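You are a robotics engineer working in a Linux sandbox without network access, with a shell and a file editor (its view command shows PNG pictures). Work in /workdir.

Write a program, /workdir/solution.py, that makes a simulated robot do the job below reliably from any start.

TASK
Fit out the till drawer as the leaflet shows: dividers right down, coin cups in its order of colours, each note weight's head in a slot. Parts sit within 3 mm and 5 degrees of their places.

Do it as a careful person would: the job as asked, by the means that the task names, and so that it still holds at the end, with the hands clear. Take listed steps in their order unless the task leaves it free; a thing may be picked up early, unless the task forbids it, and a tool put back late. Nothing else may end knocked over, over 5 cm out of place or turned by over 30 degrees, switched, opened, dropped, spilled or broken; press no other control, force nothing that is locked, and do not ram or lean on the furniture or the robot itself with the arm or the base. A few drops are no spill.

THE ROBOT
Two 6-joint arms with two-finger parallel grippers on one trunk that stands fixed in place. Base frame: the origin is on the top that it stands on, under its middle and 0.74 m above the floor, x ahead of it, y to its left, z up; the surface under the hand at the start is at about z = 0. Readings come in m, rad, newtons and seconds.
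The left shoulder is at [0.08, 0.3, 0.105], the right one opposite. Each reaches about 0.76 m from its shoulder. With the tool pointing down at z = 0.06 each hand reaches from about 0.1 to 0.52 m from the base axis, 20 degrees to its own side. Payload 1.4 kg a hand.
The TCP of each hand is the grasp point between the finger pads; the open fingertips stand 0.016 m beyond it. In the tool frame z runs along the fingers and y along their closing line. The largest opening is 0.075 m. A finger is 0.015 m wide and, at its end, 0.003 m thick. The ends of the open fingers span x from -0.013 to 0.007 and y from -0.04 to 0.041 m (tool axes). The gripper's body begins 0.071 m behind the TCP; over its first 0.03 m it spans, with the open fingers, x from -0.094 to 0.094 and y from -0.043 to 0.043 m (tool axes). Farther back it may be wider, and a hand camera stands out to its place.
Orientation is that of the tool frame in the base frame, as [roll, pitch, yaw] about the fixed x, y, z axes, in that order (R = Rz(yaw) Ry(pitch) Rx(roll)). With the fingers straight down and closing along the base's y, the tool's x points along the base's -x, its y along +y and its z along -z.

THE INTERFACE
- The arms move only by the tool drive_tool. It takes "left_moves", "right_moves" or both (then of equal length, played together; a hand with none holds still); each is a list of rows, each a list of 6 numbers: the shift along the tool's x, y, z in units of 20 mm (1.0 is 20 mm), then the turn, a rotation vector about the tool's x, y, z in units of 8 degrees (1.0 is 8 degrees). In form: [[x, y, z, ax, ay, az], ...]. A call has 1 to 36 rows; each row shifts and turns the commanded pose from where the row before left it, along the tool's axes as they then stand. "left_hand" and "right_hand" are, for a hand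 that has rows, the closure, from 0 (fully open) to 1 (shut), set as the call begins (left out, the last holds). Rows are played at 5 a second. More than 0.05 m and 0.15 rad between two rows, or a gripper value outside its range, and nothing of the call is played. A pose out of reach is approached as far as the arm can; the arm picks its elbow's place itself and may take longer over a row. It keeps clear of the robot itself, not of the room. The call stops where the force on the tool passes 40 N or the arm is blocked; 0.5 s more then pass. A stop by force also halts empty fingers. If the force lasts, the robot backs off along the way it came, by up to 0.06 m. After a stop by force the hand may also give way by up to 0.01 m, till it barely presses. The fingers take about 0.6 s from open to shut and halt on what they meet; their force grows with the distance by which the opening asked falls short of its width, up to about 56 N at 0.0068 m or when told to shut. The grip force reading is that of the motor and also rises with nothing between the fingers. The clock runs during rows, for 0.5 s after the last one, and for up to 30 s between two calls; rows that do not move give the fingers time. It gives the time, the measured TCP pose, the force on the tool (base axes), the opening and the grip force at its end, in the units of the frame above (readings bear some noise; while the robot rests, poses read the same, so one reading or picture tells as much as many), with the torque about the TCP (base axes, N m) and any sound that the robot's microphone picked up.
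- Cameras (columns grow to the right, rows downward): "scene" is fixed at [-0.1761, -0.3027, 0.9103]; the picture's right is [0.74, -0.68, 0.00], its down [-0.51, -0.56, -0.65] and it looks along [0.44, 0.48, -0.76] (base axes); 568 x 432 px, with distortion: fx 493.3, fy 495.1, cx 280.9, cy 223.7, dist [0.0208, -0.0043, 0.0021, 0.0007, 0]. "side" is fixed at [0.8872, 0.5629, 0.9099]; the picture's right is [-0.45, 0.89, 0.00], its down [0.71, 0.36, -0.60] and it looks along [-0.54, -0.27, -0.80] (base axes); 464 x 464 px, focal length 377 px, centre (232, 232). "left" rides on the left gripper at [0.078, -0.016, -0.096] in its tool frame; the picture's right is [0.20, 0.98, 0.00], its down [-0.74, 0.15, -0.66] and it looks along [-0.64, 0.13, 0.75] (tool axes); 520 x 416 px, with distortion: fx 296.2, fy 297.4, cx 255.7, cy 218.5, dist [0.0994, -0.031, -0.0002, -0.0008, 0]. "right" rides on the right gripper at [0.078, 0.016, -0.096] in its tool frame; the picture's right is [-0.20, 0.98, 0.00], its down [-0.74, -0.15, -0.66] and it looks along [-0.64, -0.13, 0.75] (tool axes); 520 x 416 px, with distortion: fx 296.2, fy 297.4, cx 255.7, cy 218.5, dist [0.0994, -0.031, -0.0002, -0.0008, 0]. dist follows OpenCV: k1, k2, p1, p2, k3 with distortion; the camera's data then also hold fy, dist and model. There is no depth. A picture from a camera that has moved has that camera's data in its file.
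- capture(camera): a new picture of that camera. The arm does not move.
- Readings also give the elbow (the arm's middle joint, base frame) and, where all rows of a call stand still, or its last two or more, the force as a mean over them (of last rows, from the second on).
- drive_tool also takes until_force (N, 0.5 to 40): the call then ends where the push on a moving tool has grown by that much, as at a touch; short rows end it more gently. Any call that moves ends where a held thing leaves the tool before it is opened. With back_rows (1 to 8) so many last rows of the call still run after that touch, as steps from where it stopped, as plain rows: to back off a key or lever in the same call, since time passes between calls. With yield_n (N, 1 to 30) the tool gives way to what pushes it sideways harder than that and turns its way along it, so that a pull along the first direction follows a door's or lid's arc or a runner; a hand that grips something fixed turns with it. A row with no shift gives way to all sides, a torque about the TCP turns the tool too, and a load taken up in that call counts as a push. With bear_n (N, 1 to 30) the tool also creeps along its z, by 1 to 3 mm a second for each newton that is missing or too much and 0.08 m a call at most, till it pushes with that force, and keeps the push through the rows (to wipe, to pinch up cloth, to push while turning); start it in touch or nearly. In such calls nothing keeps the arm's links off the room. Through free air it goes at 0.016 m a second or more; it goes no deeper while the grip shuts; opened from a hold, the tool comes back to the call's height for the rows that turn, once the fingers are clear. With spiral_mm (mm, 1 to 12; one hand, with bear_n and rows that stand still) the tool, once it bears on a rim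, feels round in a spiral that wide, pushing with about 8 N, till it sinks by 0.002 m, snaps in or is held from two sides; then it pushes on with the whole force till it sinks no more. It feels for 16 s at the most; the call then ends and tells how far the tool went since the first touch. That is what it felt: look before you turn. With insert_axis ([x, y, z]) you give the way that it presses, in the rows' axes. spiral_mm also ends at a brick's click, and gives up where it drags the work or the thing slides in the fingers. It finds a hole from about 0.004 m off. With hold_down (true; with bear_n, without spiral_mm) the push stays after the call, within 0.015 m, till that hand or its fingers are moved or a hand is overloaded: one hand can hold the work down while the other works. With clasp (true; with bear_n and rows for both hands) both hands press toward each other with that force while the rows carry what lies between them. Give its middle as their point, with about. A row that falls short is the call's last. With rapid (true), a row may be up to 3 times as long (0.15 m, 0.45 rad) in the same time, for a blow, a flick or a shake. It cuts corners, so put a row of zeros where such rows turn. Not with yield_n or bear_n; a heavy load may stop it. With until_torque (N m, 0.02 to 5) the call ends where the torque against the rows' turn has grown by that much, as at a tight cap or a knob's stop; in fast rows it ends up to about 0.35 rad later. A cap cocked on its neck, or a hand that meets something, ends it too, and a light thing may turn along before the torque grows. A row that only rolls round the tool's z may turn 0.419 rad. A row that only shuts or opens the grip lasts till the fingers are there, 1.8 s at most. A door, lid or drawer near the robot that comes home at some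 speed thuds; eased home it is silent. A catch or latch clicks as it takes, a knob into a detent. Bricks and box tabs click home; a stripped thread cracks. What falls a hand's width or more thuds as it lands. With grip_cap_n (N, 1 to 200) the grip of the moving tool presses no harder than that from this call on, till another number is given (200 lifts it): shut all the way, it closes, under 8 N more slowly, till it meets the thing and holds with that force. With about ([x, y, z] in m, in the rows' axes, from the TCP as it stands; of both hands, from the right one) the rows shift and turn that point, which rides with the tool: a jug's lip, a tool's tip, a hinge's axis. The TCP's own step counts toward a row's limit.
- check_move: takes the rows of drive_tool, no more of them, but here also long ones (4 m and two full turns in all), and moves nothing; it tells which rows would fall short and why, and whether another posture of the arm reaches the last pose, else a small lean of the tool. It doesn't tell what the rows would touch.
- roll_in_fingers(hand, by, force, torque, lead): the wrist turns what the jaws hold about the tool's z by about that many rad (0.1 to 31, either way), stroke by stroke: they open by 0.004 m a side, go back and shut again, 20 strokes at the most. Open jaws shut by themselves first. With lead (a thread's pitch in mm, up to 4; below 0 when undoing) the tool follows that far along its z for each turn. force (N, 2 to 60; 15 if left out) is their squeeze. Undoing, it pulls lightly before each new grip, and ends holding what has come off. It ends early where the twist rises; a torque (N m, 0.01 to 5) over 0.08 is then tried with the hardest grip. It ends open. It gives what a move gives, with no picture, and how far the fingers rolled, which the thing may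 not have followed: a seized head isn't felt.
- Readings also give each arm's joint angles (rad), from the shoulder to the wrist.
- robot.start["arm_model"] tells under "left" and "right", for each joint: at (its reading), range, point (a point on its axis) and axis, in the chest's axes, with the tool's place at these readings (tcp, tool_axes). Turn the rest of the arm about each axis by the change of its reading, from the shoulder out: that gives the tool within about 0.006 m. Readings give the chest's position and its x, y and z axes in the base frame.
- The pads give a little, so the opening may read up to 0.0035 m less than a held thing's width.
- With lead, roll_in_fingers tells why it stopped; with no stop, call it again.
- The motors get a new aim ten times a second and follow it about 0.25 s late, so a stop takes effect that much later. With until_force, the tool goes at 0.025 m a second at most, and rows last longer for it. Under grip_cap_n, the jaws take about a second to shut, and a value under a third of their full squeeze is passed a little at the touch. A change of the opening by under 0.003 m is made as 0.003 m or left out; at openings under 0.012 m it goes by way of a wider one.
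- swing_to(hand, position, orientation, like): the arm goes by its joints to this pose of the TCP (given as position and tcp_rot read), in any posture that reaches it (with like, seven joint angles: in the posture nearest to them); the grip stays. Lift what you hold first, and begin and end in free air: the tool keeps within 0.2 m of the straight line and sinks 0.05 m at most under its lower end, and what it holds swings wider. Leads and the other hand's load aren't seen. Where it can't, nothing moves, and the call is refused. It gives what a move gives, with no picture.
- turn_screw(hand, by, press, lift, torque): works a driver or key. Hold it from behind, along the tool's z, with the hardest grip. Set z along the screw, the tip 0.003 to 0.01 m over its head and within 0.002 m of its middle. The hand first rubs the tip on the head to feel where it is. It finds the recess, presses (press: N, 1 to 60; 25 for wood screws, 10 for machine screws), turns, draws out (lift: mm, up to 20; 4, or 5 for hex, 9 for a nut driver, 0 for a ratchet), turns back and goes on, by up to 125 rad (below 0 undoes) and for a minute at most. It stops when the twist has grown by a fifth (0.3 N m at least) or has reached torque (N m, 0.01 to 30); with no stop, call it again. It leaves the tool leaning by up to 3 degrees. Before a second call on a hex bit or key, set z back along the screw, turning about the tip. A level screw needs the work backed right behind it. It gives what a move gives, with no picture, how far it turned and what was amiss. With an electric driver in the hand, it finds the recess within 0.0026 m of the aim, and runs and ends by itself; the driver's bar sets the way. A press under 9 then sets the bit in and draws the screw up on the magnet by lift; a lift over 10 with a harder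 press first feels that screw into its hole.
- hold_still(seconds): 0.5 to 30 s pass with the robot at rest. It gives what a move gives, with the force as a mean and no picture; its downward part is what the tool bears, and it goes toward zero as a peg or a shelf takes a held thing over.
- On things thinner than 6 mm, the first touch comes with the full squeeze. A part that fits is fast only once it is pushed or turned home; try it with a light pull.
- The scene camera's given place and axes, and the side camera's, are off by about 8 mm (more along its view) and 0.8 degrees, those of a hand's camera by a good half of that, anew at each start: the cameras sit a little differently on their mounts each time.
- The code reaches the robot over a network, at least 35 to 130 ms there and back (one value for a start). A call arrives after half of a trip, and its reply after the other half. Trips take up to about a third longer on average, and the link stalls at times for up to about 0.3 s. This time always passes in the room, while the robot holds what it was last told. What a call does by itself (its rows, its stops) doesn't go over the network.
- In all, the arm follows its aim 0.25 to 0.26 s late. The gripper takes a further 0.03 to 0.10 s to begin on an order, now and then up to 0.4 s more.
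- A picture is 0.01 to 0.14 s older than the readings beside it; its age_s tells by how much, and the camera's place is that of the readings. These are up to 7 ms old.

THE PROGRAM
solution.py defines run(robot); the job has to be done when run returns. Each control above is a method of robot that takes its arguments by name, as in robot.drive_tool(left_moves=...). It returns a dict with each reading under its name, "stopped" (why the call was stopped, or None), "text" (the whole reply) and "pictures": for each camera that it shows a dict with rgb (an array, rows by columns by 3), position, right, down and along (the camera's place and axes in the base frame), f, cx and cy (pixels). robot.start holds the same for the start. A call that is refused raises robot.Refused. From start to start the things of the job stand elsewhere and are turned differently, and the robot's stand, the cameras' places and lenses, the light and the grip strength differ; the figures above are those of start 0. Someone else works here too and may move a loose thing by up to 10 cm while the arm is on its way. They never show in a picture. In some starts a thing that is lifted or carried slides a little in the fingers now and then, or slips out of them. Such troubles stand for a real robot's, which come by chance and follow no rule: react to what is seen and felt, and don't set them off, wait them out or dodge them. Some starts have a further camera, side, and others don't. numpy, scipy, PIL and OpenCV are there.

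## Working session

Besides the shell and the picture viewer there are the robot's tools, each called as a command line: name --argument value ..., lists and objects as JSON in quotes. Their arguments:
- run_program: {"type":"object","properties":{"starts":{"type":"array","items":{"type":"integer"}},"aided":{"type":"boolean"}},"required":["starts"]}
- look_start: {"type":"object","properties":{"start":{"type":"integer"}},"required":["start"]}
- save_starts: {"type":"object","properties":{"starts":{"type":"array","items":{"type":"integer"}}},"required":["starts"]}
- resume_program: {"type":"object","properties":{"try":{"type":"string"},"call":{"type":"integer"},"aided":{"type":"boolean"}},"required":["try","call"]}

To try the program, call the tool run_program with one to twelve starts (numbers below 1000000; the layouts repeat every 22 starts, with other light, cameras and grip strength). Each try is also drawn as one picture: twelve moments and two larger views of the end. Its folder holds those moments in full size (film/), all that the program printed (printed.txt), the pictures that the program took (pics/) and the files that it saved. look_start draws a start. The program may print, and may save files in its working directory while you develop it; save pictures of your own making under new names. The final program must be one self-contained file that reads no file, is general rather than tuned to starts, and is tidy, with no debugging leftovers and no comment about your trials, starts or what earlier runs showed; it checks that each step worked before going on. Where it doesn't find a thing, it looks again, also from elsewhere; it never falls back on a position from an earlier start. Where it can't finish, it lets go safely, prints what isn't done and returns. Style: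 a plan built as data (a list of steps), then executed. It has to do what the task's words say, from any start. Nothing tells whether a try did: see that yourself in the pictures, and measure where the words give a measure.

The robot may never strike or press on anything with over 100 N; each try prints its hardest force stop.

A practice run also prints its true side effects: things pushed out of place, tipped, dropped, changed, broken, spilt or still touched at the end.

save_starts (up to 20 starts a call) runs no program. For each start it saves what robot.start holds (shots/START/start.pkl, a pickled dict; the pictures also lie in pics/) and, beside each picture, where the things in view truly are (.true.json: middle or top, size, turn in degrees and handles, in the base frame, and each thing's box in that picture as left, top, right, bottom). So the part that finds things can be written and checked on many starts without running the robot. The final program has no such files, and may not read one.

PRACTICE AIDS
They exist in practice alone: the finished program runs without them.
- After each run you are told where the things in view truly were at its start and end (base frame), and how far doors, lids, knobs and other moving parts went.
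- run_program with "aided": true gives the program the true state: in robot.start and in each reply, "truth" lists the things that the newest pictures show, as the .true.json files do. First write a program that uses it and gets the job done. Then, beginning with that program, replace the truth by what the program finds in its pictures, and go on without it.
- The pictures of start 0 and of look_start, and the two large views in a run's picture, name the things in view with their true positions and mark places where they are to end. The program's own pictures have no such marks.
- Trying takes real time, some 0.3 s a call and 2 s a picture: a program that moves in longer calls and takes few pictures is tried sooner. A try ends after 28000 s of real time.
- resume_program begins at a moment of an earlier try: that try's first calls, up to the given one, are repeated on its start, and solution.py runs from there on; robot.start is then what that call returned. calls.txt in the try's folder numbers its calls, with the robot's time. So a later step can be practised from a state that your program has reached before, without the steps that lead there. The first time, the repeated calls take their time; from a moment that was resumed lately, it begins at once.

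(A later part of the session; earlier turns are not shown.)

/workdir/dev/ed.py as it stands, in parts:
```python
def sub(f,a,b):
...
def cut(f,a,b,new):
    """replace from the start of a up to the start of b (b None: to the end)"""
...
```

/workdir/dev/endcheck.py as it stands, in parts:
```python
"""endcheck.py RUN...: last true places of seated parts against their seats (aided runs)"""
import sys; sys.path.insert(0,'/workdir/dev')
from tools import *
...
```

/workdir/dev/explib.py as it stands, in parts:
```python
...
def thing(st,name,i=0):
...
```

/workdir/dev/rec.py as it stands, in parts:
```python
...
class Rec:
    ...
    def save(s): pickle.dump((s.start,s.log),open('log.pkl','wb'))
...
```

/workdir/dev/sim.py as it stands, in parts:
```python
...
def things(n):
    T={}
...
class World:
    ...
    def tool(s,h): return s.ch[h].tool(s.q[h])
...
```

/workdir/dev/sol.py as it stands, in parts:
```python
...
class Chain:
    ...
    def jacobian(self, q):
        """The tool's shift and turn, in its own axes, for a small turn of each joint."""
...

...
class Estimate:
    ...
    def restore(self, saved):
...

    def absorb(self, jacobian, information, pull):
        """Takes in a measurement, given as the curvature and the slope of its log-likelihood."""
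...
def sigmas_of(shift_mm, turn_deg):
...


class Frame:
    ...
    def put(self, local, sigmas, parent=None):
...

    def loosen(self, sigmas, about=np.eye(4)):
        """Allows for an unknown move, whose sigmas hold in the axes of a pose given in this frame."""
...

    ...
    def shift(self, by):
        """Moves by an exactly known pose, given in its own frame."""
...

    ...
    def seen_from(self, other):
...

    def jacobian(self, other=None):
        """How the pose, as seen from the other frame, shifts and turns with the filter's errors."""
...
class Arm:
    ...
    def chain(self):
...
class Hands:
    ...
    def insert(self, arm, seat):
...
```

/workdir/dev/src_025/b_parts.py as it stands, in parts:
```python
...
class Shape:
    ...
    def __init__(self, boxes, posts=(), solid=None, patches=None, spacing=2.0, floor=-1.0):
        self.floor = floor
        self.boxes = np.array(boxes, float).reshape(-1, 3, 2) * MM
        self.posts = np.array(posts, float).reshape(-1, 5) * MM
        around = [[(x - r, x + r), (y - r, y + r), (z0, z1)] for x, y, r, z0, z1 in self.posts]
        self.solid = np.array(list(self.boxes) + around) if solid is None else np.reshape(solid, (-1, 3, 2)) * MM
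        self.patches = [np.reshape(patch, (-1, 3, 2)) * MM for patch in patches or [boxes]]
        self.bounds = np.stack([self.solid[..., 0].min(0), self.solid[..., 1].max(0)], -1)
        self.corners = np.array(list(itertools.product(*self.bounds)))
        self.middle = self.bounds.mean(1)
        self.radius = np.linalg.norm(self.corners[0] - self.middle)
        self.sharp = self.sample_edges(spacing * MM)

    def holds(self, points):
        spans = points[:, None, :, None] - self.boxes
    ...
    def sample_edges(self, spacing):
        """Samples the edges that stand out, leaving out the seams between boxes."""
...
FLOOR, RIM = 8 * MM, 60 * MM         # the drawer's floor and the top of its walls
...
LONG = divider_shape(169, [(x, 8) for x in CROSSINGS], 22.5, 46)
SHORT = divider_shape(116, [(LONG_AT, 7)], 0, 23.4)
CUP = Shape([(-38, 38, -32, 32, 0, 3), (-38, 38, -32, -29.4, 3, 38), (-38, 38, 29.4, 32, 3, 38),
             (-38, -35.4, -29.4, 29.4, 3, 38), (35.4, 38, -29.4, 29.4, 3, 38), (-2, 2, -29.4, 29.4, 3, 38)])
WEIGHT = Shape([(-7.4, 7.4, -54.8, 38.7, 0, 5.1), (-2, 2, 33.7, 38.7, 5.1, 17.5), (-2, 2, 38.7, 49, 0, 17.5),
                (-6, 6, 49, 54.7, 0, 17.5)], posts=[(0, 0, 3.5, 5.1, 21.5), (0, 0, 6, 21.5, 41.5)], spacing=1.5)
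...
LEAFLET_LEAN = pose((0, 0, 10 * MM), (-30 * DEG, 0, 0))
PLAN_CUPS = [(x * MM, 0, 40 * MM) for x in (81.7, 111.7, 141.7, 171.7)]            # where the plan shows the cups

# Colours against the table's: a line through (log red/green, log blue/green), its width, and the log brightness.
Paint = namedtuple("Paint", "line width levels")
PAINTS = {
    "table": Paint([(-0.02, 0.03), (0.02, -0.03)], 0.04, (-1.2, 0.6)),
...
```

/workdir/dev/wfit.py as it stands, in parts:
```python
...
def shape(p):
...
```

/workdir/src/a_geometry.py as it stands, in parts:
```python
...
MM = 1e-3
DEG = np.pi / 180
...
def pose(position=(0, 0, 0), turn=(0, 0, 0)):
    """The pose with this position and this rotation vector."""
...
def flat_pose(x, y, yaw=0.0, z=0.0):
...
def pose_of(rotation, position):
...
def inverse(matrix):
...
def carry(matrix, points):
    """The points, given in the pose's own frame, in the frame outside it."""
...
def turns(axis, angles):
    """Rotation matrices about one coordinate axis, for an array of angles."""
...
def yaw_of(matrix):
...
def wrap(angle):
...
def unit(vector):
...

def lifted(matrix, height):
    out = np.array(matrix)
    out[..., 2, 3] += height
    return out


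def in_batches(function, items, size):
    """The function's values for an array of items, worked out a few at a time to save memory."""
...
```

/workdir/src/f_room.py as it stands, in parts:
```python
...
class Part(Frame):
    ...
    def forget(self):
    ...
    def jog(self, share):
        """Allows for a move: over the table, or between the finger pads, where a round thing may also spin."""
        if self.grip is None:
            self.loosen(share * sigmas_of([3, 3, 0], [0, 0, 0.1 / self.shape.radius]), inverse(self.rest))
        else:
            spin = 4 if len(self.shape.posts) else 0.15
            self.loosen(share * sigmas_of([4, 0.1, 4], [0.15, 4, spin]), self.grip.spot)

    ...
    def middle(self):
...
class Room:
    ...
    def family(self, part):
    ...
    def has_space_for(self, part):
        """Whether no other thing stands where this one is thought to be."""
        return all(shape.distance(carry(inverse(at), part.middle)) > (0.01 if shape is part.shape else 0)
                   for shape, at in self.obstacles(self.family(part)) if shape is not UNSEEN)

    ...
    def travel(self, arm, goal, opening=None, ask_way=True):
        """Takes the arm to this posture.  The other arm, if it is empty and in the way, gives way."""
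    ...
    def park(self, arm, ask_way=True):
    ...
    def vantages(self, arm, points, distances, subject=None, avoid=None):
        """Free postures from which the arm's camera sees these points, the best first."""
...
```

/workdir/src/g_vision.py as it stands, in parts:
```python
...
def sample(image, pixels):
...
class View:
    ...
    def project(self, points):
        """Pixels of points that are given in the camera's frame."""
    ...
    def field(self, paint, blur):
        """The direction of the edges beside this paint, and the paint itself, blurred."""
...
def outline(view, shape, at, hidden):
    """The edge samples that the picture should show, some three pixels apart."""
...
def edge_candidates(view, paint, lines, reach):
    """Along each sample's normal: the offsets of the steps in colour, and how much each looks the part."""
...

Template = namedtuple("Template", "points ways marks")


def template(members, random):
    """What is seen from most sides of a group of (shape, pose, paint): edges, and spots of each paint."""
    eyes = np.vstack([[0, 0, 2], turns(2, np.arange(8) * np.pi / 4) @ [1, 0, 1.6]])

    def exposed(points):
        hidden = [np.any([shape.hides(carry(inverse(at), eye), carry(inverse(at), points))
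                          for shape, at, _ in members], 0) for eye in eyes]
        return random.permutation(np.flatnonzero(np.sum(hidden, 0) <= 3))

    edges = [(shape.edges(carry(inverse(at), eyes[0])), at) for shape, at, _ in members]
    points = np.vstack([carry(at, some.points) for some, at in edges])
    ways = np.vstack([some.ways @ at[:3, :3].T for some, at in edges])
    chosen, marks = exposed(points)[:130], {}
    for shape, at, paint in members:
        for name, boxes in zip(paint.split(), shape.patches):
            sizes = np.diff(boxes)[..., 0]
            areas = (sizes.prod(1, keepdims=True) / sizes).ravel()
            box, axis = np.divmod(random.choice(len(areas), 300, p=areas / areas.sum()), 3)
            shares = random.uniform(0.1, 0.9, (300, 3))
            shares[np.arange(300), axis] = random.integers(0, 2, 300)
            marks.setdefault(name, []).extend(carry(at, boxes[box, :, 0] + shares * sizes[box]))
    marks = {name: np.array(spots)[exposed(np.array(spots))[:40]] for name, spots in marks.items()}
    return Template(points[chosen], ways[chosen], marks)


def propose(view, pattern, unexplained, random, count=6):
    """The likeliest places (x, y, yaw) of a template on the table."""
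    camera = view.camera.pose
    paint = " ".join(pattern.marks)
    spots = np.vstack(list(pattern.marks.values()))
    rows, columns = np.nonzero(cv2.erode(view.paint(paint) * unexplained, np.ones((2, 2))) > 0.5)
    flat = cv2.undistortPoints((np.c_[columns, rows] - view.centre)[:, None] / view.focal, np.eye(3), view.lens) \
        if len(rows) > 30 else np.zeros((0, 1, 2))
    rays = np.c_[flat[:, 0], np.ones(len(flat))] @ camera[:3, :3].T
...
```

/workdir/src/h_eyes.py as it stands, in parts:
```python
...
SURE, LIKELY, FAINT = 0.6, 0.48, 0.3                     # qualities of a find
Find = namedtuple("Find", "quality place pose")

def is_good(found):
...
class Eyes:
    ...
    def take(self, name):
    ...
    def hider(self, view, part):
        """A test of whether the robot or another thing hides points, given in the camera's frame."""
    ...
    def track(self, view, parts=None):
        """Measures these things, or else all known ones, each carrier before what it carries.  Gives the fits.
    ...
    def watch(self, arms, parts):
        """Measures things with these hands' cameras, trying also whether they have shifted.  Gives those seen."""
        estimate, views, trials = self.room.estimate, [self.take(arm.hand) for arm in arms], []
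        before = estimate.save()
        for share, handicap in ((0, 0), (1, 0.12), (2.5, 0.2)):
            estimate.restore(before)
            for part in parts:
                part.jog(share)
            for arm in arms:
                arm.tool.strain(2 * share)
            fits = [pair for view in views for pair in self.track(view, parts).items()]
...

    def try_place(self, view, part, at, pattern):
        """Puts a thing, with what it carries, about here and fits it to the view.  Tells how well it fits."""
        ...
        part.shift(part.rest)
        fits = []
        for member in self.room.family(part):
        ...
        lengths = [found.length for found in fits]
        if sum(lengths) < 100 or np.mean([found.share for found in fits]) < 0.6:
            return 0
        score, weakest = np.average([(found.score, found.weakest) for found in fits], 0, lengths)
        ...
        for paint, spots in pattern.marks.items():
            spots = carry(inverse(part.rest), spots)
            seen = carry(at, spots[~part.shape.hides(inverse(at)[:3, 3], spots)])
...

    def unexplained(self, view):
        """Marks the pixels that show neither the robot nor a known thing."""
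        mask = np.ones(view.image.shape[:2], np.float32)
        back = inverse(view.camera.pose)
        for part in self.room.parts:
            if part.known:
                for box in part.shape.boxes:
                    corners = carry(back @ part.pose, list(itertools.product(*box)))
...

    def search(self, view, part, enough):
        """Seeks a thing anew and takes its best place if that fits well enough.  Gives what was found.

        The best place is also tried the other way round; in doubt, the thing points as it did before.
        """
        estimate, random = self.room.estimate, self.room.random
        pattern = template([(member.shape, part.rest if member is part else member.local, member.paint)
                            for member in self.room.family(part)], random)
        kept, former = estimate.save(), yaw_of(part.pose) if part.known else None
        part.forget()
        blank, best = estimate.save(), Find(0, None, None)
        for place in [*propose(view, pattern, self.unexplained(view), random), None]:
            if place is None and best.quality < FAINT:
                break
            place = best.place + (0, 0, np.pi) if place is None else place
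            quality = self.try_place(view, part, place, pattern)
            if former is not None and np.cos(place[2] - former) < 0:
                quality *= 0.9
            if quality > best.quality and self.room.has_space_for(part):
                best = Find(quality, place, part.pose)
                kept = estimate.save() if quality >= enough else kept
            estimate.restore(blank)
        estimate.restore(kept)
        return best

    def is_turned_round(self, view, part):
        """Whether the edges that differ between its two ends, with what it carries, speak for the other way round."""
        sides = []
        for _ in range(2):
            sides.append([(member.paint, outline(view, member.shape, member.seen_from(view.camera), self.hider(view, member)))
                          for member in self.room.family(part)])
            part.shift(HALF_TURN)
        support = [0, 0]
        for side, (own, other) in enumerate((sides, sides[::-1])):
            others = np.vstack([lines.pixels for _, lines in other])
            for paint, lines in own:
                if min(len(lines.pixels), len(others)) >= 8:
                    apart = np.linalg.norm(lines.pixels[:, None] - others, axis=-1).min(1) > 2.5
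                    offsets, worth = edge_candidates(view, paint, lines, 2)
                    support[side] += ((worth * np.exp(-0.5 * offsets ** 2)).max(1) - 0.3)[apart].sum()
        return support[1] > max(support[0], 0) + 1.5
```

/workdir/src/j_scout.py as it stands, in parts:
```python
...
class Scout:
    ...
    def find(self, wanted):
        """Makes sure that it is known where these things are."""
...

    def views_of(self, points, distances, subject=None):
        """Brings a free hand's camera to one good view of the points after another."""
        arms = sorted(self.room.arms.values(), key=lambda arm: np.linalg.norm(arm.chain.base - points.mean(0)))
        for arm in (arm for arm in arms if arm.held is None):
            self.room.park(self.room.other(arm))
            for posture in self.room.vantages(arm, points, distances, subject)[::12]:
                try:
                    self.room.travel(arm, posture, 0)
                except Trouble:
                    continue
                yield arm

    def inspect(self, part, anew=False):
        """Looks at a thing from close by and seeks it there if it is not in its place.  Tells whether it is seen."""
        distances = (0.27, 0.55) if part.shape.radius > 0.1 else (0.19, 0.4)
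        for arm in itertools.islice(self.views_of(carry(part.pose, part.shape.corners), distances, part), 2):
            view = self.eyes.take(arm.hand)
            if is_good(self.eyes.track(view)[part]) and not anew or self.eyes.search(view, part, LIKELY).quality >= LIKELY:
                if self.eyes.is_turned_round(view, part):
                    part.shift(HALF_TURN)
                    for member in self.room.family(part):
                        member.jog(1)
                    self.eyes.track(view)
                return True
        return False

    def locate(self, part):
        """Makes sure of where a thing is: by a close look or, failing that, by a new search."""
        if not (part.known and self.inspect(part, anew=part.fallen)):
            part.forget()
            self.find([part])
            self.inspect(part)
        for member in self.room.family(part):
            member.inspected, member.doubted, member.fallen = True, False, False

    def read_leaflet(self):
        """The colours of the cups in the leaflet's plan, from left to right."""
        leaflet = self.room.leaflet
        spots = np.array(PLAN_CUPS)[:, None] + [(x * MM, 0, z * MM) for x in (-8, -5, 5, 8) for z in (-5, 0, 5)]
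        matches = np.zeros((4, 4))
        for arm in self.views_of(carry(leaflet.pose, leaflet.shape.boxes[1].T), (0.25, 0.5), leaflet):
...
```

```bash
cd /workdir && cp -r src dev/src_026 && cat > /tmp/e.py <<'EOF'
import sys; sys.path.insert(0,'/workdir/dev')
from ed import *
# geometry
sub('src/a_geometry.py','''def lifted(matrix, height):
    out = np.array(matrix)
    out[..., 2, 3] += height
    return out
''','''def lifted(matrix, height, up=(0, 0, 1)):
    out = np.array(matrix)
    out[..., :3, 3] += np.multiply(height, up)
    return out
''')
# parts
sub('src/b_parts.py','''# Colours against the table's''','''

def lying(shape, about_x=0, about_y=0):
    """The pose of a thing that is turned by so many degrees and laid on the table."""
    turned = pose(turn=np.multiply((about_x, about_y, 0), DEG))
    corners = carry(turned, shape.corners)
    return pose(-np.r_[corners[:, :2].mean(0), corners[:, 2].min()]) @ turned


# How a dropped thing may come to rest.
RESTS = {LONG: [lying(LONG, angle) for angle in (0, 45, 90)],
         SHORT: [lying(SHORT, angle) for angle in (0, 45, -45, 90, -90)],
         CUP: [lying(CUP), lying(CUP, 90), lying(CUP, 0, 90)],
         WEIGHT: [lying(WEIGHT, 0, angle) for angle in (0, 90, -90)]}

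# Colours against the table's''')
sub('src/b_parts.py','''# where the plan shows the cups



def lying''','''# where the plan shows the cups


def lying''')
# room
sub('src/f_room.py','''            self.loosen(share * sigmas_of([3, 3, 0], [0, 0, 0.1 / self.shape.radius]), inverse(self.rest))
''','''            level = pose_of(self.pose[:3, :3].T, (0, 0, 0))
            self.loosen(share * sigmas_of([3, 3, 0], [0, 0, 0.1 / self.shape.radius]), level)
''')
sub('src/f_room.py','''(0.01 if shape is part.shape else 0)''','''(0.01 if shape is part.shape else -0.006)''')
# vision
cut('src/g_vision.py','Template = namedtuple','def template(','''Template = namedtuple("Template", "points ways marks rest")


''')
sub('src/g_vision.py','return Template(points[chosen], ways[chosen], marks)','return Template(points[chosen], ways[chosen], marks, members[0][1])')
cut('src/g_vision.py','def propose(',None,'''def seeds(view, pattern, unexplained, around, random):
    """Rays through pixels that have the template's paint, spread evenly over the patches that they show."""
    camera = view.camera.pose
    rows, columns = np.nonzero(cv2.erode(view.paint(" ".join(pattern.marks)) * unexplained, np.ones((2, 2))) > 0.5)
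    if len(rows) < 30:
        return None
    flat = cv2.undistortPoints((np.c_[columns, rows] - view.centre)[:, None] / view.focal, np.eye(3), view.lens)
    rays = np.c_[flat[:, 0], np.ones(len(flat))] @ camera[:3, :3].T
    ground = camera[:3, 3] + rays * ((pattern.points[:, 2].mean() - camera[2, 3]) / np.minimum(rays[:, 2:], -1e-3))
    wanted = (ground[:, 0] > -0.1) & (ground[:, 0] < 0.85) & (np.abs(ground[:, 1]) < 0.85)
    if around is not None:
        wanted &= np.linalg.norm((ground - around)[:, :2], axis=1) < 0.16 + np.abs(pattern.points).max()
    if wanted.sum() < 30:
        return None
    crowd = np.unique(np.floor(ground[wanted, :2] / 0.015), axis=0, return_inverse=True)[1].ravel()
    chances = 1 / np.sqrt(np.bincount(crowd)[crowd])
    return random.choice(rays[wanted], 5000, p=chances / chances.sum())


def rotations(places):
    """Of places, which are rows of x, y and z and the turns about these axes."""
    return turns(2, places[:, 5]) @ turns(1, places[:, 4]) @ turns(0, places[:, 3])


def likeness(view, pattern, places, blur):
    """How well the template's edges and paints match the picture at each of these places."""
    back = inverse(view.camera.pose)
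    turned = (back[:3, :3] @ rotations(places)).swapaxes(1, 2).astype(np.float32)
    origins = carry(back, places[:, :3])[:, None].astype(np.float32)
    seen, ways = pattern.points @ turned + origins, pattern.ways @ turned
    x, y = np.moveaxis(unit(ways[..., :2] * seen[..., 2:] - seen[..., :2] * ways[..., 2:]), -1, 0)
    grain = sample(view.field(" ".join(pattern.marks), blur), view.project(seen))
    painted = [sample(view.field(name, blur), view.project(spots @ turned + origins))[..., 2].mean(1)
               for name, spots in pattern.marks.items()]
    return (grain[..., 0] * (y * y - x * x) - grain[..., 1] * 2 * x * y).mean(1) + 0.4 * np.mean(painted, 0)


def propose(view, pattern, unexplained, random, around=None, count=6):
    """The likeliest places of a template: flat on the table or, around a point, also raised and tilted."""
    eye, loose = view.camera.pose[:3, 3], around is not None
    rays = seeds(view, pattern, unexplained, around, random)
    if rays is None:
        return []
    levers = np.sqrt(pattern.points.var(0).sum() - pattern.points.var(0))
    size = np.linalg.norm(pattern.points[:, :2], axis=1).mean()
    places = np.zeros((len(rays), 6))
    places[:, 3:5] = loose * random.normal(0, np.minimum(0.01 / levers[:2], 0.3), (len(rays), 2))
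    places[:, 5] = random.uniform(-np.pi, np.pi, len(rays))
    spots = (rotations(places) @ random.choice(np.vstack(list(pattern.marks.values())), len(rays))[..., None])[..., 0]
    heights = spots[:, 2:] + loose * RIM * random.uniform(0, 1, (len(rays), 1)) ** 2
    places[:, :3] = eye + rays * (heights - eye[2]) / rays[:, 2:] - spots
    pixel = np.median(np.linalg.norm(places[:, :3] - eye, axis=1)) / view.focal[0]

    def distinct(places, values, most):
        kept = []
        for place in places[np.argsort(-values)[:800]]:
            if len(kept) < most and all(np.hypot(*(place - other)[:2]) > 0.3 * size
                                        or abs(wrap(place[5] - other[5])) > 0.5 for other in kept):
                kept.append(place)
        return np.array(kept)

    blur = 2.0 ** np.clip(np.round(np.log2(size / pixel / 12)), 1, 3)
    places = distinct(places, in_batches(lambda some: likeness(view, pattern, some, blur), places, 800), 4 * count)
    step = 0.15 * size
    while step > 0.6 * pixel:
        blur = max(min(blur, 2.0 ** np.round(np.log2(0.6 * step / pixel))), 2.0 if size > 0.08 else 1.0)
        jitter = random.normal(0, step, (len(places), 80 if loose else 40, 6)) * [1, 1, 0, loose, loose, 1] / [1, 1, 1, *levers]
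        jitter[..., :3] += loose * random.normal(0, step, (*jitter.shape[:2], 1)) * unit(places[:, None, :3] - eye)
        jitter[:, 0] = 0
        tried = places[:, None] + jitter
        values = likeness(view, pattern, tried.reshape(-1, 6), blur).reshape(len(places), -1)
        places, step = tried[np.arange(len(places)), values.argmax(1)], (0.75 if loose else 0.65) * step
    values = likeness(view, pattern, places, blur)
    places = distinct(places[values > 0.25], values[values > 0.25], count).reshape(-1, 6)
    return [pose_of(rotation, place[:3]) for rotation, place in zip(rotations(places), places)]
''')
# eyes
sub('src/h_eyes.py','Find = namedtuple("Find", "quality place pose")','Find = namedtuple("Find", "quality pose spread pattern", defaults=(None, None, None))')
cut('src/h_eyes.py','    def try_place(','        fits = []','''    def rate(self, view, part, pattern):
        """Fits a thing that has just been put somewhere, and what it carries, to the view.  Tells how well it fits."""
''')
sub('src/h_eyes.py','''        if sum(lengths) < 100 or np.mean([found.share for found in fits]) < 0.6:
''','''        if sum(lengths) < 100 or np.mean([found.share for found in fits]) < 0.6 or not self.room.has_space_for(part):
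''')
sub('src/h_eyes.py','spots = carry(inverse(part.rest), spots)','spots = carry(inverse(pattern.rest), spots)')
sub('src/h_eyes.py','''    def unexplained(self, view):
        """Marks the pixels that show neither the robot nor a known thing."""''','''    def unexplained(self, view, parts):
        """Marks the pixels that show neither the robot nor one of these things."""''')
sub('src/h_eyes.py','''        for part in self.room.parts:
            if part.known:
                for box in part.shape.boxes:''','''        for part in parts:
            if part.known:
                for box in part.shape.boxes:''')
cut('src/h_eyes.py','    def search(self',None,'''    def search(self, view, part, enough):
        """Seeks a thing anew on the table and takes its best place if that fits well enough.  Gives the find.

        The best place is also tried the other way round; in doubt, the thing points as it did before.
        """
        estimate, random = self.room.estimate, self.room.random
        pattern = template([(member.shape, part.rest if member is part else member.local, member.paint)
                            for member in self.room.family(part)], random)
        kept, former = estimate.save(), yaw_of(part.pose) if part.known else None
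        part.forget()
        blank, best = estimate.save(), Find(0)
        for place in [*propose(view, pattern, self.unexplained(view, self.room.parts), random), None]:
            if place is None and best.quality < FAINT:
                break
            place = flat_pose(*best.pose[:2, 3], yaw_of(best.pose) + np.pi) if place is None else place
            part.put(place, sigmas_of([300, 300, 0.3], [0.1, 0.1, 4 if part.shape.radius > 0.1 else 8]))
            reach = np.linalg.norm((place - view.camera.pose)[:3, 3])
            estimate.absorb(part.jacobian(view.camera)[:2], np.eye(2) / (0.015 * reach) ** 2, np.zeros(2))
            part.shift(part.rest)
            quality = self.rate(view, part, pattern) * (0.9 if former and np.cos(yaw_of(place) - former) < 0 else 1)
            if quality > best.quality:
                best = Find(quality, part.pose)
                kept = estimate.save() if quality >= enough else kept
            estimate.restore(blank)
        estimate.restore(kept)
        return best

    def guess_fallen(self, view, part, around):
        """Rough guesses at how a thing may lie around a point, on the table or on other things."""
        random, guesses = self.room.random, []
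        unexplained = self.unexplained(view, [other for other in self.room.parts if other.paint == part.paint])
        for rest in RESTS[part.shape]:
            pattern = template([(part.shape, rest, part.paint)], random)
            for place in propose(view, pattern, unexplained, random, around, count=4):
                ray = unit(carry(inverse(place @ rest), view.camera.pose[:3, 3]))
                spread = np.diag(np.r_[np.full(3, 3 * MM), np.minimum(6 * MM / part.shape.levers, 0.2)] ** 2)
                spread[:3, :3] += np.outer(ray, ray) * (18 * MM) ** 2
                guesses.append(Find(0, place @ rest, spread, pattern))
        return guesses

    def try_guess(self, view, part, guess, keep=False):
        """Fits a guess at a missing thing to the view.  Gives the find."""
        estimate = self.room.estimate
        blank = estimate.save()
        part.put(guess.pose, sigmas_of(2, 1))
        estimate.spread[part.slots, part.slots] += guess.spread
        found = Find(self.rate(view, part, guess.pattern), part.pose, part.spread(view.camera), guess.pattern)
        if not keep:
            estimate.restore(blank)
        return found

    def is_turned(self, view, part, turn):
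        """Whether the edges that a half turn of a thing, with what it carries, would change speak for that turn."""
        sides = []
        for _ in range(2):
            sides.append([(member.paint, outline(view, member.shape, member.seen_from(view.camera), self.hider(view, member)))
                          for member in self.room.family(part)])
            part.shift(turn)
        support = [0, 0]
        for side, (own, other) in enumerate((sides, sides[::-1])):
            others = np.vstack([lines.pixels for _, lines in other])
            for paint, lines in own:
                if min(len(lines.pixels), len(others)) >= 8:
                    apart = np.linalg.norm(lines.pixels[:, None] - others, axis=-1).min(1) > 2.5
                    offsets, worth = edge_candidates(view, paint, lines, 2)
                    support[side] += ((worth * np.exp(-0.5 * offsets ** 2)).max(1) - 0.3)[apart].sum()
        return support[1] > max(support[0], 0) + 1.5

    def turn_right(self, view, part):
        """Puts right a thing that was taken the wrong way round, or a lying divider taken the wrong way up."""
        lies = part.shape in (LONG, SHORT) and part.pose[2, 2] < 0.4
        pivot = pose((0, 0, part.shape.middle[2]))
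        for axis in np.eye(3)[0 if lies else 2:]:
            turn = pivot @ pose(turn=np.pi * axis) @ inverse(pivot)
            if self.is_turned(view, part, turn):
                part.shift(turn)
                for member in self.room.family(part):
                    member.jog(1)
                self.track(view, self.room.family(part))
''')
sub('src/b_parts.py','''        self.sharp = self.sample_edges(spacing * MM)
''','''        self.sharp = self.sample_edges(spacing * MM)
        self.levers = np.sqrt(self.sharp.points.var(0).sum() - self.sharp.points.var(0))      # about each axis
''')
# scout
cut('src/j_scout.py','    def views_of(','    def read_leaflet(','''    def views_of(self, points, distances, subject=None):
        """Brings a free hand's camera to one good view of the points after another, each from elsewhere."""
        arms, eyes = sorted(self.room.arms.values(), key=lambda arm: np.linalg.norm(arm.chain.base - points.mean(0))), []
        for arm in (arm for arm in arms if arm.held is None):
            self.room.park(self.room.other(arm))
            for posture in self.room.vantages(arm, points, distances, subject):
                eye = carry(arm.chain.tool(posture), arm.camera.local[:3, 3])
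                if all(np.linalg.norm(eye - other) > 0.4 * distances[0] for other in eyes):
                    eyes.append(eye)
                    try:
                        self.room.travel(arm, posture, 0)
                    except Trouble:
                        continue
                    yield arm

    def inspect(self, part, anew=False):
        """Looks at a thing from close by and seeks it there if it is not in its place.  Tells whether it is seen."""
        distances = (0.27, 0.55) if part.shape.radius > 0.1 else (0.19, 0.4)
        for arm in itertools.islice(self.views_of(carry(part.pose, part.shape.corners), distances, part), 2):
            view = self.eyes.take(arm.hand)
            if is_good(self.eyes.track(view)[part]) and not anew or self.eyes.search(view, part, LIKELY).quality >= LIKELY:
                self.eyes.turn_right(view, part)
                return True
        return False

    def seek_fallen(self, part):
        """Seeks a thing around where it was, lying in any way, till two views agree.  Tells whether they did."""
        around, reach, finds = part.middle * [1, 1, 0], 0.7 * part.shape.radius + 0.05, []
        patch = around + list(itertools.product((-reach, reach), (-reach, reach), (0.01, 0.05)))
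        part.forget()
        for arm in itertools.islice(self.views_of(np.vstack([patch, (patch + around) / 2]), (0.25, 0.55)), 7):
            view = self.eyes.take(arm.hand)
            self.eyes.track(view)
            again = [self.eyes.try_guess(view, part, find) for find in finds]
            fresh = [self.eyes.try_guess(view, part, guess) for guess in self.eyes.guess_fallen(view, part, around)]
            best = max(again + fresh, key=lambda find: find.quality, default=Find(0))
            agreed = [(np.sqrt(old.quality * new.quality), old) for old, new in zip(finds, again)
                      if new.quality > max(best.quality - 0.08, FAINT)]
            quality, guess = max(agreed, key=lambda pair: pair[0], default=(0, None))
            if quality >= LIKELY:
                self.eyes.try_guess(view, part, guess, keep=True)
                self.eyes.turn_right(view, part)
                return True
            finds = sorted(again + fresh, key=lambda find: -find.quality)[:8] if best.quality > FAINT else finds
        return False

    def locate(self, part):
        """Makes sure of where a thing is: by a close look or, failing that, by a new search."""
        if not (part.known and not part.fallen and self.inspect(part)):
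            part.fallen = part.known and part.shape in RESTS and self.seek_fallen(part)
            if not part.fallen:
                part.forget()
                self.find([part])
                self.inspect(part)
        for member in self.room.family(part):
            member.inspected, member.doubted = True, False

''')
EOF
python /tmp/e.py; ./build.sh dev/rec.py dev/inst.py
```

```text
NO METHOD? eyes append
```

```bash
cd /workdir; ls; wc -l src/*
```

```text
build.sh
dev
pics
runs
shots
solution.py
src
start0
   120 src/a_geometry.py
   181 src/b_parts.py
   134 src/c_kinematics.py
   155 src/d_estimate.py
   148 src/e_arm.py
   244 src/f_room.py
   296 src/g_vision.py
   225 src/h_eyes.py
   115 src/i_grips.py
   142 src/j_scout.py
   207 src/k_hands.py
   135 src/l_job.py
  2102 total
```

```bash
cd /workdir; cat src/a_geometry.py src/b_parts.py
```

```text
"""Fit out the till drawer: dividers, coin cups and note weights, as the leaflet shows.

The arms are soft and their readings are off by degrees, so all fine work is guided by the
hand cameras.  Edge models of the parts are fitted to every picture, and one Kalman filter
keeps the poses of the parts, the errors of the arms and the places of the cameras.
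Lengths are in metres and angles in radians; poses are 4 x 4 matrices.
"""
import contextlib
import copy
import itertools
from collections import namedtuple

import cv2
import numpy as np
from scipy.spatial.transform import Rotation

MM = 1e-3
DEG = np.pi / 180
HANDS = ("left", "right")


class Trouble(Exception):
    """A step did not work."""


class Hopeless(Trouble):
    """A step did not work, and trying again will not help."""


# ---------------------------------------------------------------- poses

def pose(position=(0, 0, 0), turn=(0, 0, 0)):
    """The pose with this position and this rotation vector."""
    matrix = np.eye(4)
    matrix[:3, :3] = cv2.Rodrigues(np.array(turn, float))[0]
    matrix[:3, 3] = position
    return matrix


def flat_pose(x, y, yaw=0.0, z=0.0):
    return pose((x, y, z), (0, 0, yaw))


def pose_of(rotation, position):
    matrix = np.eye(4)
    matrix[:3, :3] = Rotation.from_matrix(rotation).as_matrix()
    matrix[:3, 3] = position
    return matrix


def inverse(matrix):
    out = np.zeros_like(matrix)
    back = np.swapaxes(matrix[..., :3, :3], -1, -2)
    out[..., :3, :3] = back
    out[..., :3, 3] = -(back @ matrix[..., :3, 3:])[..., 0]
    out[..., 3, 3] = 1
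    return out


def carry(matrix, points):
    """The points, given in the pose's own frame, in the frame outside it."""
    return np.asarray(points) @ matrix[:3, :3].T + matrix[:3, 3]


def from_twist(twist):
    return pose(twist[:3], twist[3:])


def to_twist(matrix):
    return np.r_[matrix[:3, 3], Rotation.from_matrix(matrix[:3, :3]).as_rotvec()]


def is_near(first, second, tolerance):
    return (np.abs(to_twist(inverse(first) @ second)) < tolerance).all()


def adjoint(matrix):
    """Takes a small shift and turn from the pose's own frame to the frame outside it."""
    out = np.zeros((6, 6))
    out[:3, :3] = out[3:, 3:] = matrix[:3, :3]
    out[:3, 3:] = np.cross(matrix[:3, 3], matrix[:3, :3].T).T
    return out


def turns(axis, angles):
    """Rotation matrices about one coordinate axis, for an array of angles."""
    angles = np.asarray(angles, float)
    out = np.zeros(angles.shape + (3, 3))
    i, j = (axis + 1) % 3, (axis + 2) % 3
    out[..., axis, axis] = 1
    out[..., i, i] = out[..., j, j] = np.cos(angles)
    out[..., j, i] = np.sin(angles)
    out[..., i, j] = -np.sin(angles)
    return out


def yaw_of(matrix):
    return np.arctan2(matrix[1, 0], matrix[0, 0])


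def wrap(angle):
    return (angle + np.pi) % (2 * np.pi) - np.pi


def unit(vector):
    return vector / (np.linalg.norm(vector, axis=-1, keepdims=True) + 1e-12)


def lifted(matrix, height, up=(0, 0, 1)):
    out = np.array(matrix)
    out[..., :3, 3] += np.multiply(height, up)
    return out


def in_batches(function, items, size):
    """The function's values for an array of items, worked out a few at a time to save memory."""
    return np.concatenate([function(items[first:first + size]) for first in range(0, max(len(items), 1), size)])


HALF_TURN = flat_pose(0, 0, np.pi)


# ---------------------------------------------------------------- the things of the job

Edges = namedtuple("Edges", "points ways faces length")


class Shape:
    """A body made of boxes and upright posts, given in millimetres, with samples of its edges.

    A box is (x0, x1, y0, y1, z0, z1) and a post (x, y, radius, z0, z1).  Each edge sample has
    a point, the edge's direction, and the ways that lead from it over its two faces.  The solid
    is a coarser set of boxes to keep clear of; the patches are boxes for each of its paints.  Other
    things may stand on its floor, which then does not hide their lower edges.
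    """

    def __init__(self, boxes, posts=(), solid=None, patches=None, spacing=2.0, floor=-1.0):
        self.floor = floor
        self.boxes = np.array(boxes, float).reshape(-1, 3, 2) * MM
        self.posts = np.array(posts, float).reshape(-1, 5) * MM
        around = [[(x - r, x + r), (y - r, y + r), (z0, z1)] for x, y, r, z0, z1 in self.posts]
        self.solid = np.array(list(self.boxes) + around) if solid is None else np.reshape(solid, (-1, 3, 2)) * MM
        self.patches = [np.reshape(patch, (-1, 3, 2)) * MM for patch in patches or [boxes]]
        self.bounds = np.stack([self.solid[..., 0].min(0), self.solid[..., 1].max(0)], -1)
        self.corners = np.array(list(itertools.product(*self.bounds)))
        self.middle = self.bounds.mean(1)
        self.radius = np.linalg.norm(self.corners[0] - self.middle)
        self.sharp = self.sample_edges(spacing * MM)
        self.levers = np.sqrt(self.sharp.points.var(0).sum() - self.sharp.points.var(0))      # about each axis

    def holds(self, points):
        spans = points[:, None, :, None] - self.boxes
        return ((spans[..., 0] > 0) & (spans[..., 1] < 0)).all(2).any(1)

    def sample_edges(self, spacing):
        """Samples the edges that stand out, leaving out the seams between boxes."""
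        rows = []
        for box, axis, i, j in itertools.product(self.boxes, range(3), (0, 1), (0, 1)):
            way, first, second = np.eye(3)[[axis, (axis + 1) % 3, (axis + 2) % 3]]
            size = box[axis, 1] - box[axis, 0]
            count = max(1, round(size / spacing))
            points = (np.outer(box[axis, 0] + (np.arange(count) + 0.5) * size / count, way)
                      + first * box[:, i] + second * box[:, j])
            filled = sum(self.holds(points + 0.2 * MM * (a * first + b * second)).astype(int)
                         for a in (-1, 1) for b in (-1, 1))
            rows += [np.r_[point, way, first * (1 - 2 * i), second * (1 - 2 * j), size / count]
                     for point in points[filled == 1]]
        rows = np.array(rows)
        return Edges(rows[:, :3], rows[:, 3:6], rows[:, 6:12].reshape(-1, 2, 3), rows[:, 12])

    def edges(self, eye):
        """The sharp edges, and the outlines of the posts as they are seen from this point."""
        parts = [self.sharp]
        for x, y, radius, low, high in self.posts:
            toward = np.arctan2(eye[1] - y, eye[0] - x)
            count = 10
            share = (np.arange(count) + 0.5) / count
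            up = np.tile([0.0, 0.0, 1.0], (count, 1))
            for side in (-1, 1):
                out = turns(2, np.full(count, toward + side * np.pi / 2))[..., 0]
                points = [x, y, 0] + radius * out + up * (low + share * (high - low))[:, None]
                parts.append(Edges(points, up, np.stack([-out, -out], 1), np.full(count, (high - low) / count)))
            rim = turns(2, toward + np.pi * (0.6 + 0.8 * share))
            parts.append(Edges([x, y, high] + (radius - 0.4 * MM) * rim[..., 0], rim[..., 1],
                               np.stack([-rim[..., 0]] * 2, 1), np.full(count, 0.8 * np.pi * radius / count)))
        return Edges(*map(np.concatenate, zip(*parts)))

    def hides(self, eye, points):
        """Whether the body stands between the eye and each point."""
        rays = points - eye
        reach = np.linalg.norm(rays, axis=1)
        rays = rays / reach[:, None] + 1e-12
        reach = reach - 0.6 * MM
        cuts = (self.boxes - eye[:, None])[None] / rays[:, None, :, None]
        enter = np.minimum(cuts[..., 0], cuts[..., 1]).max(2)
        leave = np.maximum(cuts[..., 0], cuts[..., 1]).min(2)
        hidden = ((leave > enter + 1e-5) & (enter < reach[:, None]) & (leave > 0)).any(1)
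        for x, y, radius, low, high in self.posts:
            offset = eye[:2] - (x, y)
            flat, near = (rays[:, :2] ** 2).sum(1), rays[:, :2] @ offset
            square = near ** 2 - flat * (offset @ offset - (radius - 0.5 * MM) ** 2)
            half = np.sqrt(np.maximum(square, 0))
            ends = np.sort((np.array([low, high]) - eye[2]) / rays[:, 2:], 1)
            enter, leave = np.maximum((-near - half) / flat, ends[:, 0]), np.minimum((half - near) / flat, ends[:, 1])
            hidden |= (leave > enter) & (enter < reach) & (leave > 0)
        return hidden

    def distance(self, points):
        """From each point to the body; below zero inside it."""
        solid = self.solid
        beyond = np.abs(points[..., None, :] - solid.mean(2)) - (solid[..., 1] - solid[..., 0]) / 2
        return (np.linalg.norm(np.maximum(beyond, 0), axis=-1) + np.minimum(beyond.max(-1), 0)).min(-1)


def between(half, gaps):
    """The stretches from -half to half that the gaps, each a (middle, width), leave."""
    ends = [-half] + [middle + side * width / 2 for middle, width in sorted(gaps) for side in (-1, 1)] + [half]
    return list(zip(ends[::2], ends[1::2]))


CROSSINGS = (-84, 0, 84)             # the short dividers' places along the drawer, in mm
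BAYS = (-126, -42, 42, 126)          # the middles of the compartments between them
LONG_AT = -43                        # the long divider's place across the drawer
RACK_SLOTS = (-75, -25, 25, 75)
FLOOR, RIM = 8 * MM, 60 * MM         # the drawer's floor and the top of its walls
DIVIDER_HEIGHT = 46 * MM


def drawer_shape():
    """The origin is under the middle of the inside; y runs from the green front to the back."""
    grooves = [(x, 7) for x in CROSSINGS]
    boxes = [(-185, 185, -140, -124, 0, 66), (-177, 177, -124, 134, 0, 8), (-177, 177, -124, -118, 8, 60),
             (-177, 177, 127.5, 134, 8, 60), (-177, -171, -118, 112, 8, 60), (171, 177, -118, 112, 8, 60)]
    boxes += [(*x, -118, -112, 8, 60) for x in between(171, grooves)]
    boxes += [(*x, *y, 8, 60) for x in ((-171, -165), (165, 171)) for y in between(112, [(LONG_AT, 7)])]
    boxes += [(*x, 112, 118, 8, 60) for x in between(177, grooves + [(x, 7.4) for x in BAYS])]
    boxes += [(*x, 118, 127.5, 8, 60) for x in between(177, [(x, 15.4) for x in BAYS])]
    solid = boxes[:2] + [(-177, 177, -124, -112, 0, 60), (-177, 177, 112, 134, 0, 60), (-177, -165, -124, 134, 0, 60),
                         (165, 177, -124, 134, 0, 60), (-12, 12, -162, -140, 0, 46)]
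    return Shape(boxes, solid=solid, patches=[boxes[:1], boxes[1:]], spacing=3, floor=FLOOR)


def divider_shape(half, notches, low, high):
    """Along x, standing on z = 0; the notches are cut between the heights low and high."""
    whole = (high, 46) if low == 0 else (0, low)
    boxes = [(-half, half, -3, 3, *whole)] + [(*x, -3, 3, low, high) for x in between(half, notches)]
    return Shape(boxes, solid=[(-half, half, -3, 3, 0, 46)])


DRAWER = drawer_shape()
RACK = Shape([(-95, 95, -80, 80, 0, 6)] + [(*x, -80, 80, 6, 18) for x in between(95, [(x, 8) for x in RACK_SLOTS])],
             solid=[(-95, 95, -80, 80, 0, 18)], spacing=3)
LONG = divider_shape(169, [(x, 8) for x in CROSSINGS], 22.5, 46)
SHORT = divider_shape(116, [(LONG_AT, 7)], 0, 23.4)
CUP = Shape([(-38, 38, -32, 32, 0, 3), (-38, 38, -32, -29.4, 3, 38), (-38, 38, 29.4, 32, 3, 38),
             (-38, -35.4, -29.4, 29.4, 3, 38), (35.4, 38, -29.4, 29.4, 3, 38), (-2, 2, -29.4, 29.4, 3, 38)])
WEIGHT = Shape([(-7.4, 7.4, -54.8, 38.7, 0, 5.1), (-2, 2, 33.7, 38.7, 5.1, 17.5), (-2, 2, 38.7, 49, 0, 17.5),
                (-6, 6, 49, 54.7, 0, 17.5)], posts=[(0, 0, 3.5, 5.1, 21.5), (0, 0, 6, 21.5, 41.5)], spacing=1.5)
LEAFLET = Shape([(-210, 210, 0, 1, 0, 298), (64, 188, -0.5, 0, 26, 114)],          # the sheet and its plan view
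                solid=[(-212, 212, -4, 4, -12, 302), (-212, 212, 0, 175, -12, 200)], spacing=4,
                patches=[[(x0, x1, -1, -0.6, z0, z1) for x0, x1, z0, z1 in areas] for areas in (
                    [(10, 200, 272, 292), (-200, 200, 141, 151), (-200, -100, 6, 20), (-190, 200, 225, 238)],
                    [(66, 186, 56, 112), (-55, 20, 70, 95), (-175, -122, 178, 200)])])
LEAFLET_LEAN = pose((0, 0, 10 * MM), (-30 * DEG, 0, 0))
PLAN_CUPS = [(x * MM, 0, 40 * MM) for x in (81.7, 111.7, 141.7, 171.7)]            # where the plan shows the cups


def lying(shape, about_x=0, about_y=0):
    """The pose of a thing that is turned by so many degrees and laid on the table."""
    turned = pose(turn=np.multiply((about_x, about_y, 0), DEG))
    corners = carry(turned, shape.corners)
    return pose(-np.r_[corners[:, :2].mean(0), corners[:, 2].min()]) @ turned


# How a dropped thing may come to rest.
RESTS = {LONG: [lying(LONG, angle) for angle in (0, 45, 90)],
         SHORT: [lying(SHORT, angle) for angle in (0, 45, -45, 90, -90)],
         CUP: [lying(CUP), lying(CUP, 90), lying(CUP, 0, 90)],
         WEIGHT: [lying(WEIGHT, 0, angle) for angle in (0, 90, -90)]}

# Colours against the table's: a line through (log red/green, log blue/green), its width, and the log brightness.
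Paint = namedtuple("Paint", "line width levels")
PAINTS = {
    "table": Paint([(-0.02, 0.03), (0.02, -0.03)], 0.04, (-1.2, 0.6)),
    "wood": Paint([(0.17, -0.28), (0.42, -0.57)], 0.065, (-1.0, 1.2)),
    "green": Paint([(-0.14, -0.22), (0.0, -0.24)], 0.07, (-1.6, 0.4)),
    "walnut": Paint([(0.24, -0.26), (0.43, -0.55)], 0.07, (-2.0, -0.1)),
    "birch": Paint([(0.16, -0.28), (0.24, -0.36)], 0.05, (-0.6, 0.9)),
    "brass": Paint([(0.06, -0.12), (0.12, -0.42), (0.27, -0.65), (0.38, -1.0)], 0.09, (-1.4, 1.5)),
    "red": Paint([(0.5, -0.12), (1.6, -0.45)], 0.14, (-2.6, 0.5)),
    "yellow": Paint([(0.25, -0.6), (0.33, -1.1), (0.45, -1.9)], 0.1, (-2.0, 0.5)),
    "blue": Paint([(-0.14, 0.24), (-0.6, 0.55)], 0.07, (-2.2, 0.1)),
    "white": Paint([(0.08, -0.1), (0.15, -0.2)], 0.045, (-1.0, 1.2)),
}
CUP_COLOURS = ("red", "yellow", "blue", "white")

# The places in the drawer.
LONG_SEAT = flat_pose(0, LONG_AT * MM, 0, FLOOR)
SHORT_SEATS = [flat_pose(x * MM, 0, np.pi / 2, FLOOR) for x in CROSSINGS]
CUP_SEATS = [flat_pose(x * MM, -79 * MM, 0, FLOOR) for x in BAYS]
WEIGHT_SEATS = [flat_pose(x * MM, 70.9 * MM, 0, FLOOR) for x in BAYS]
```

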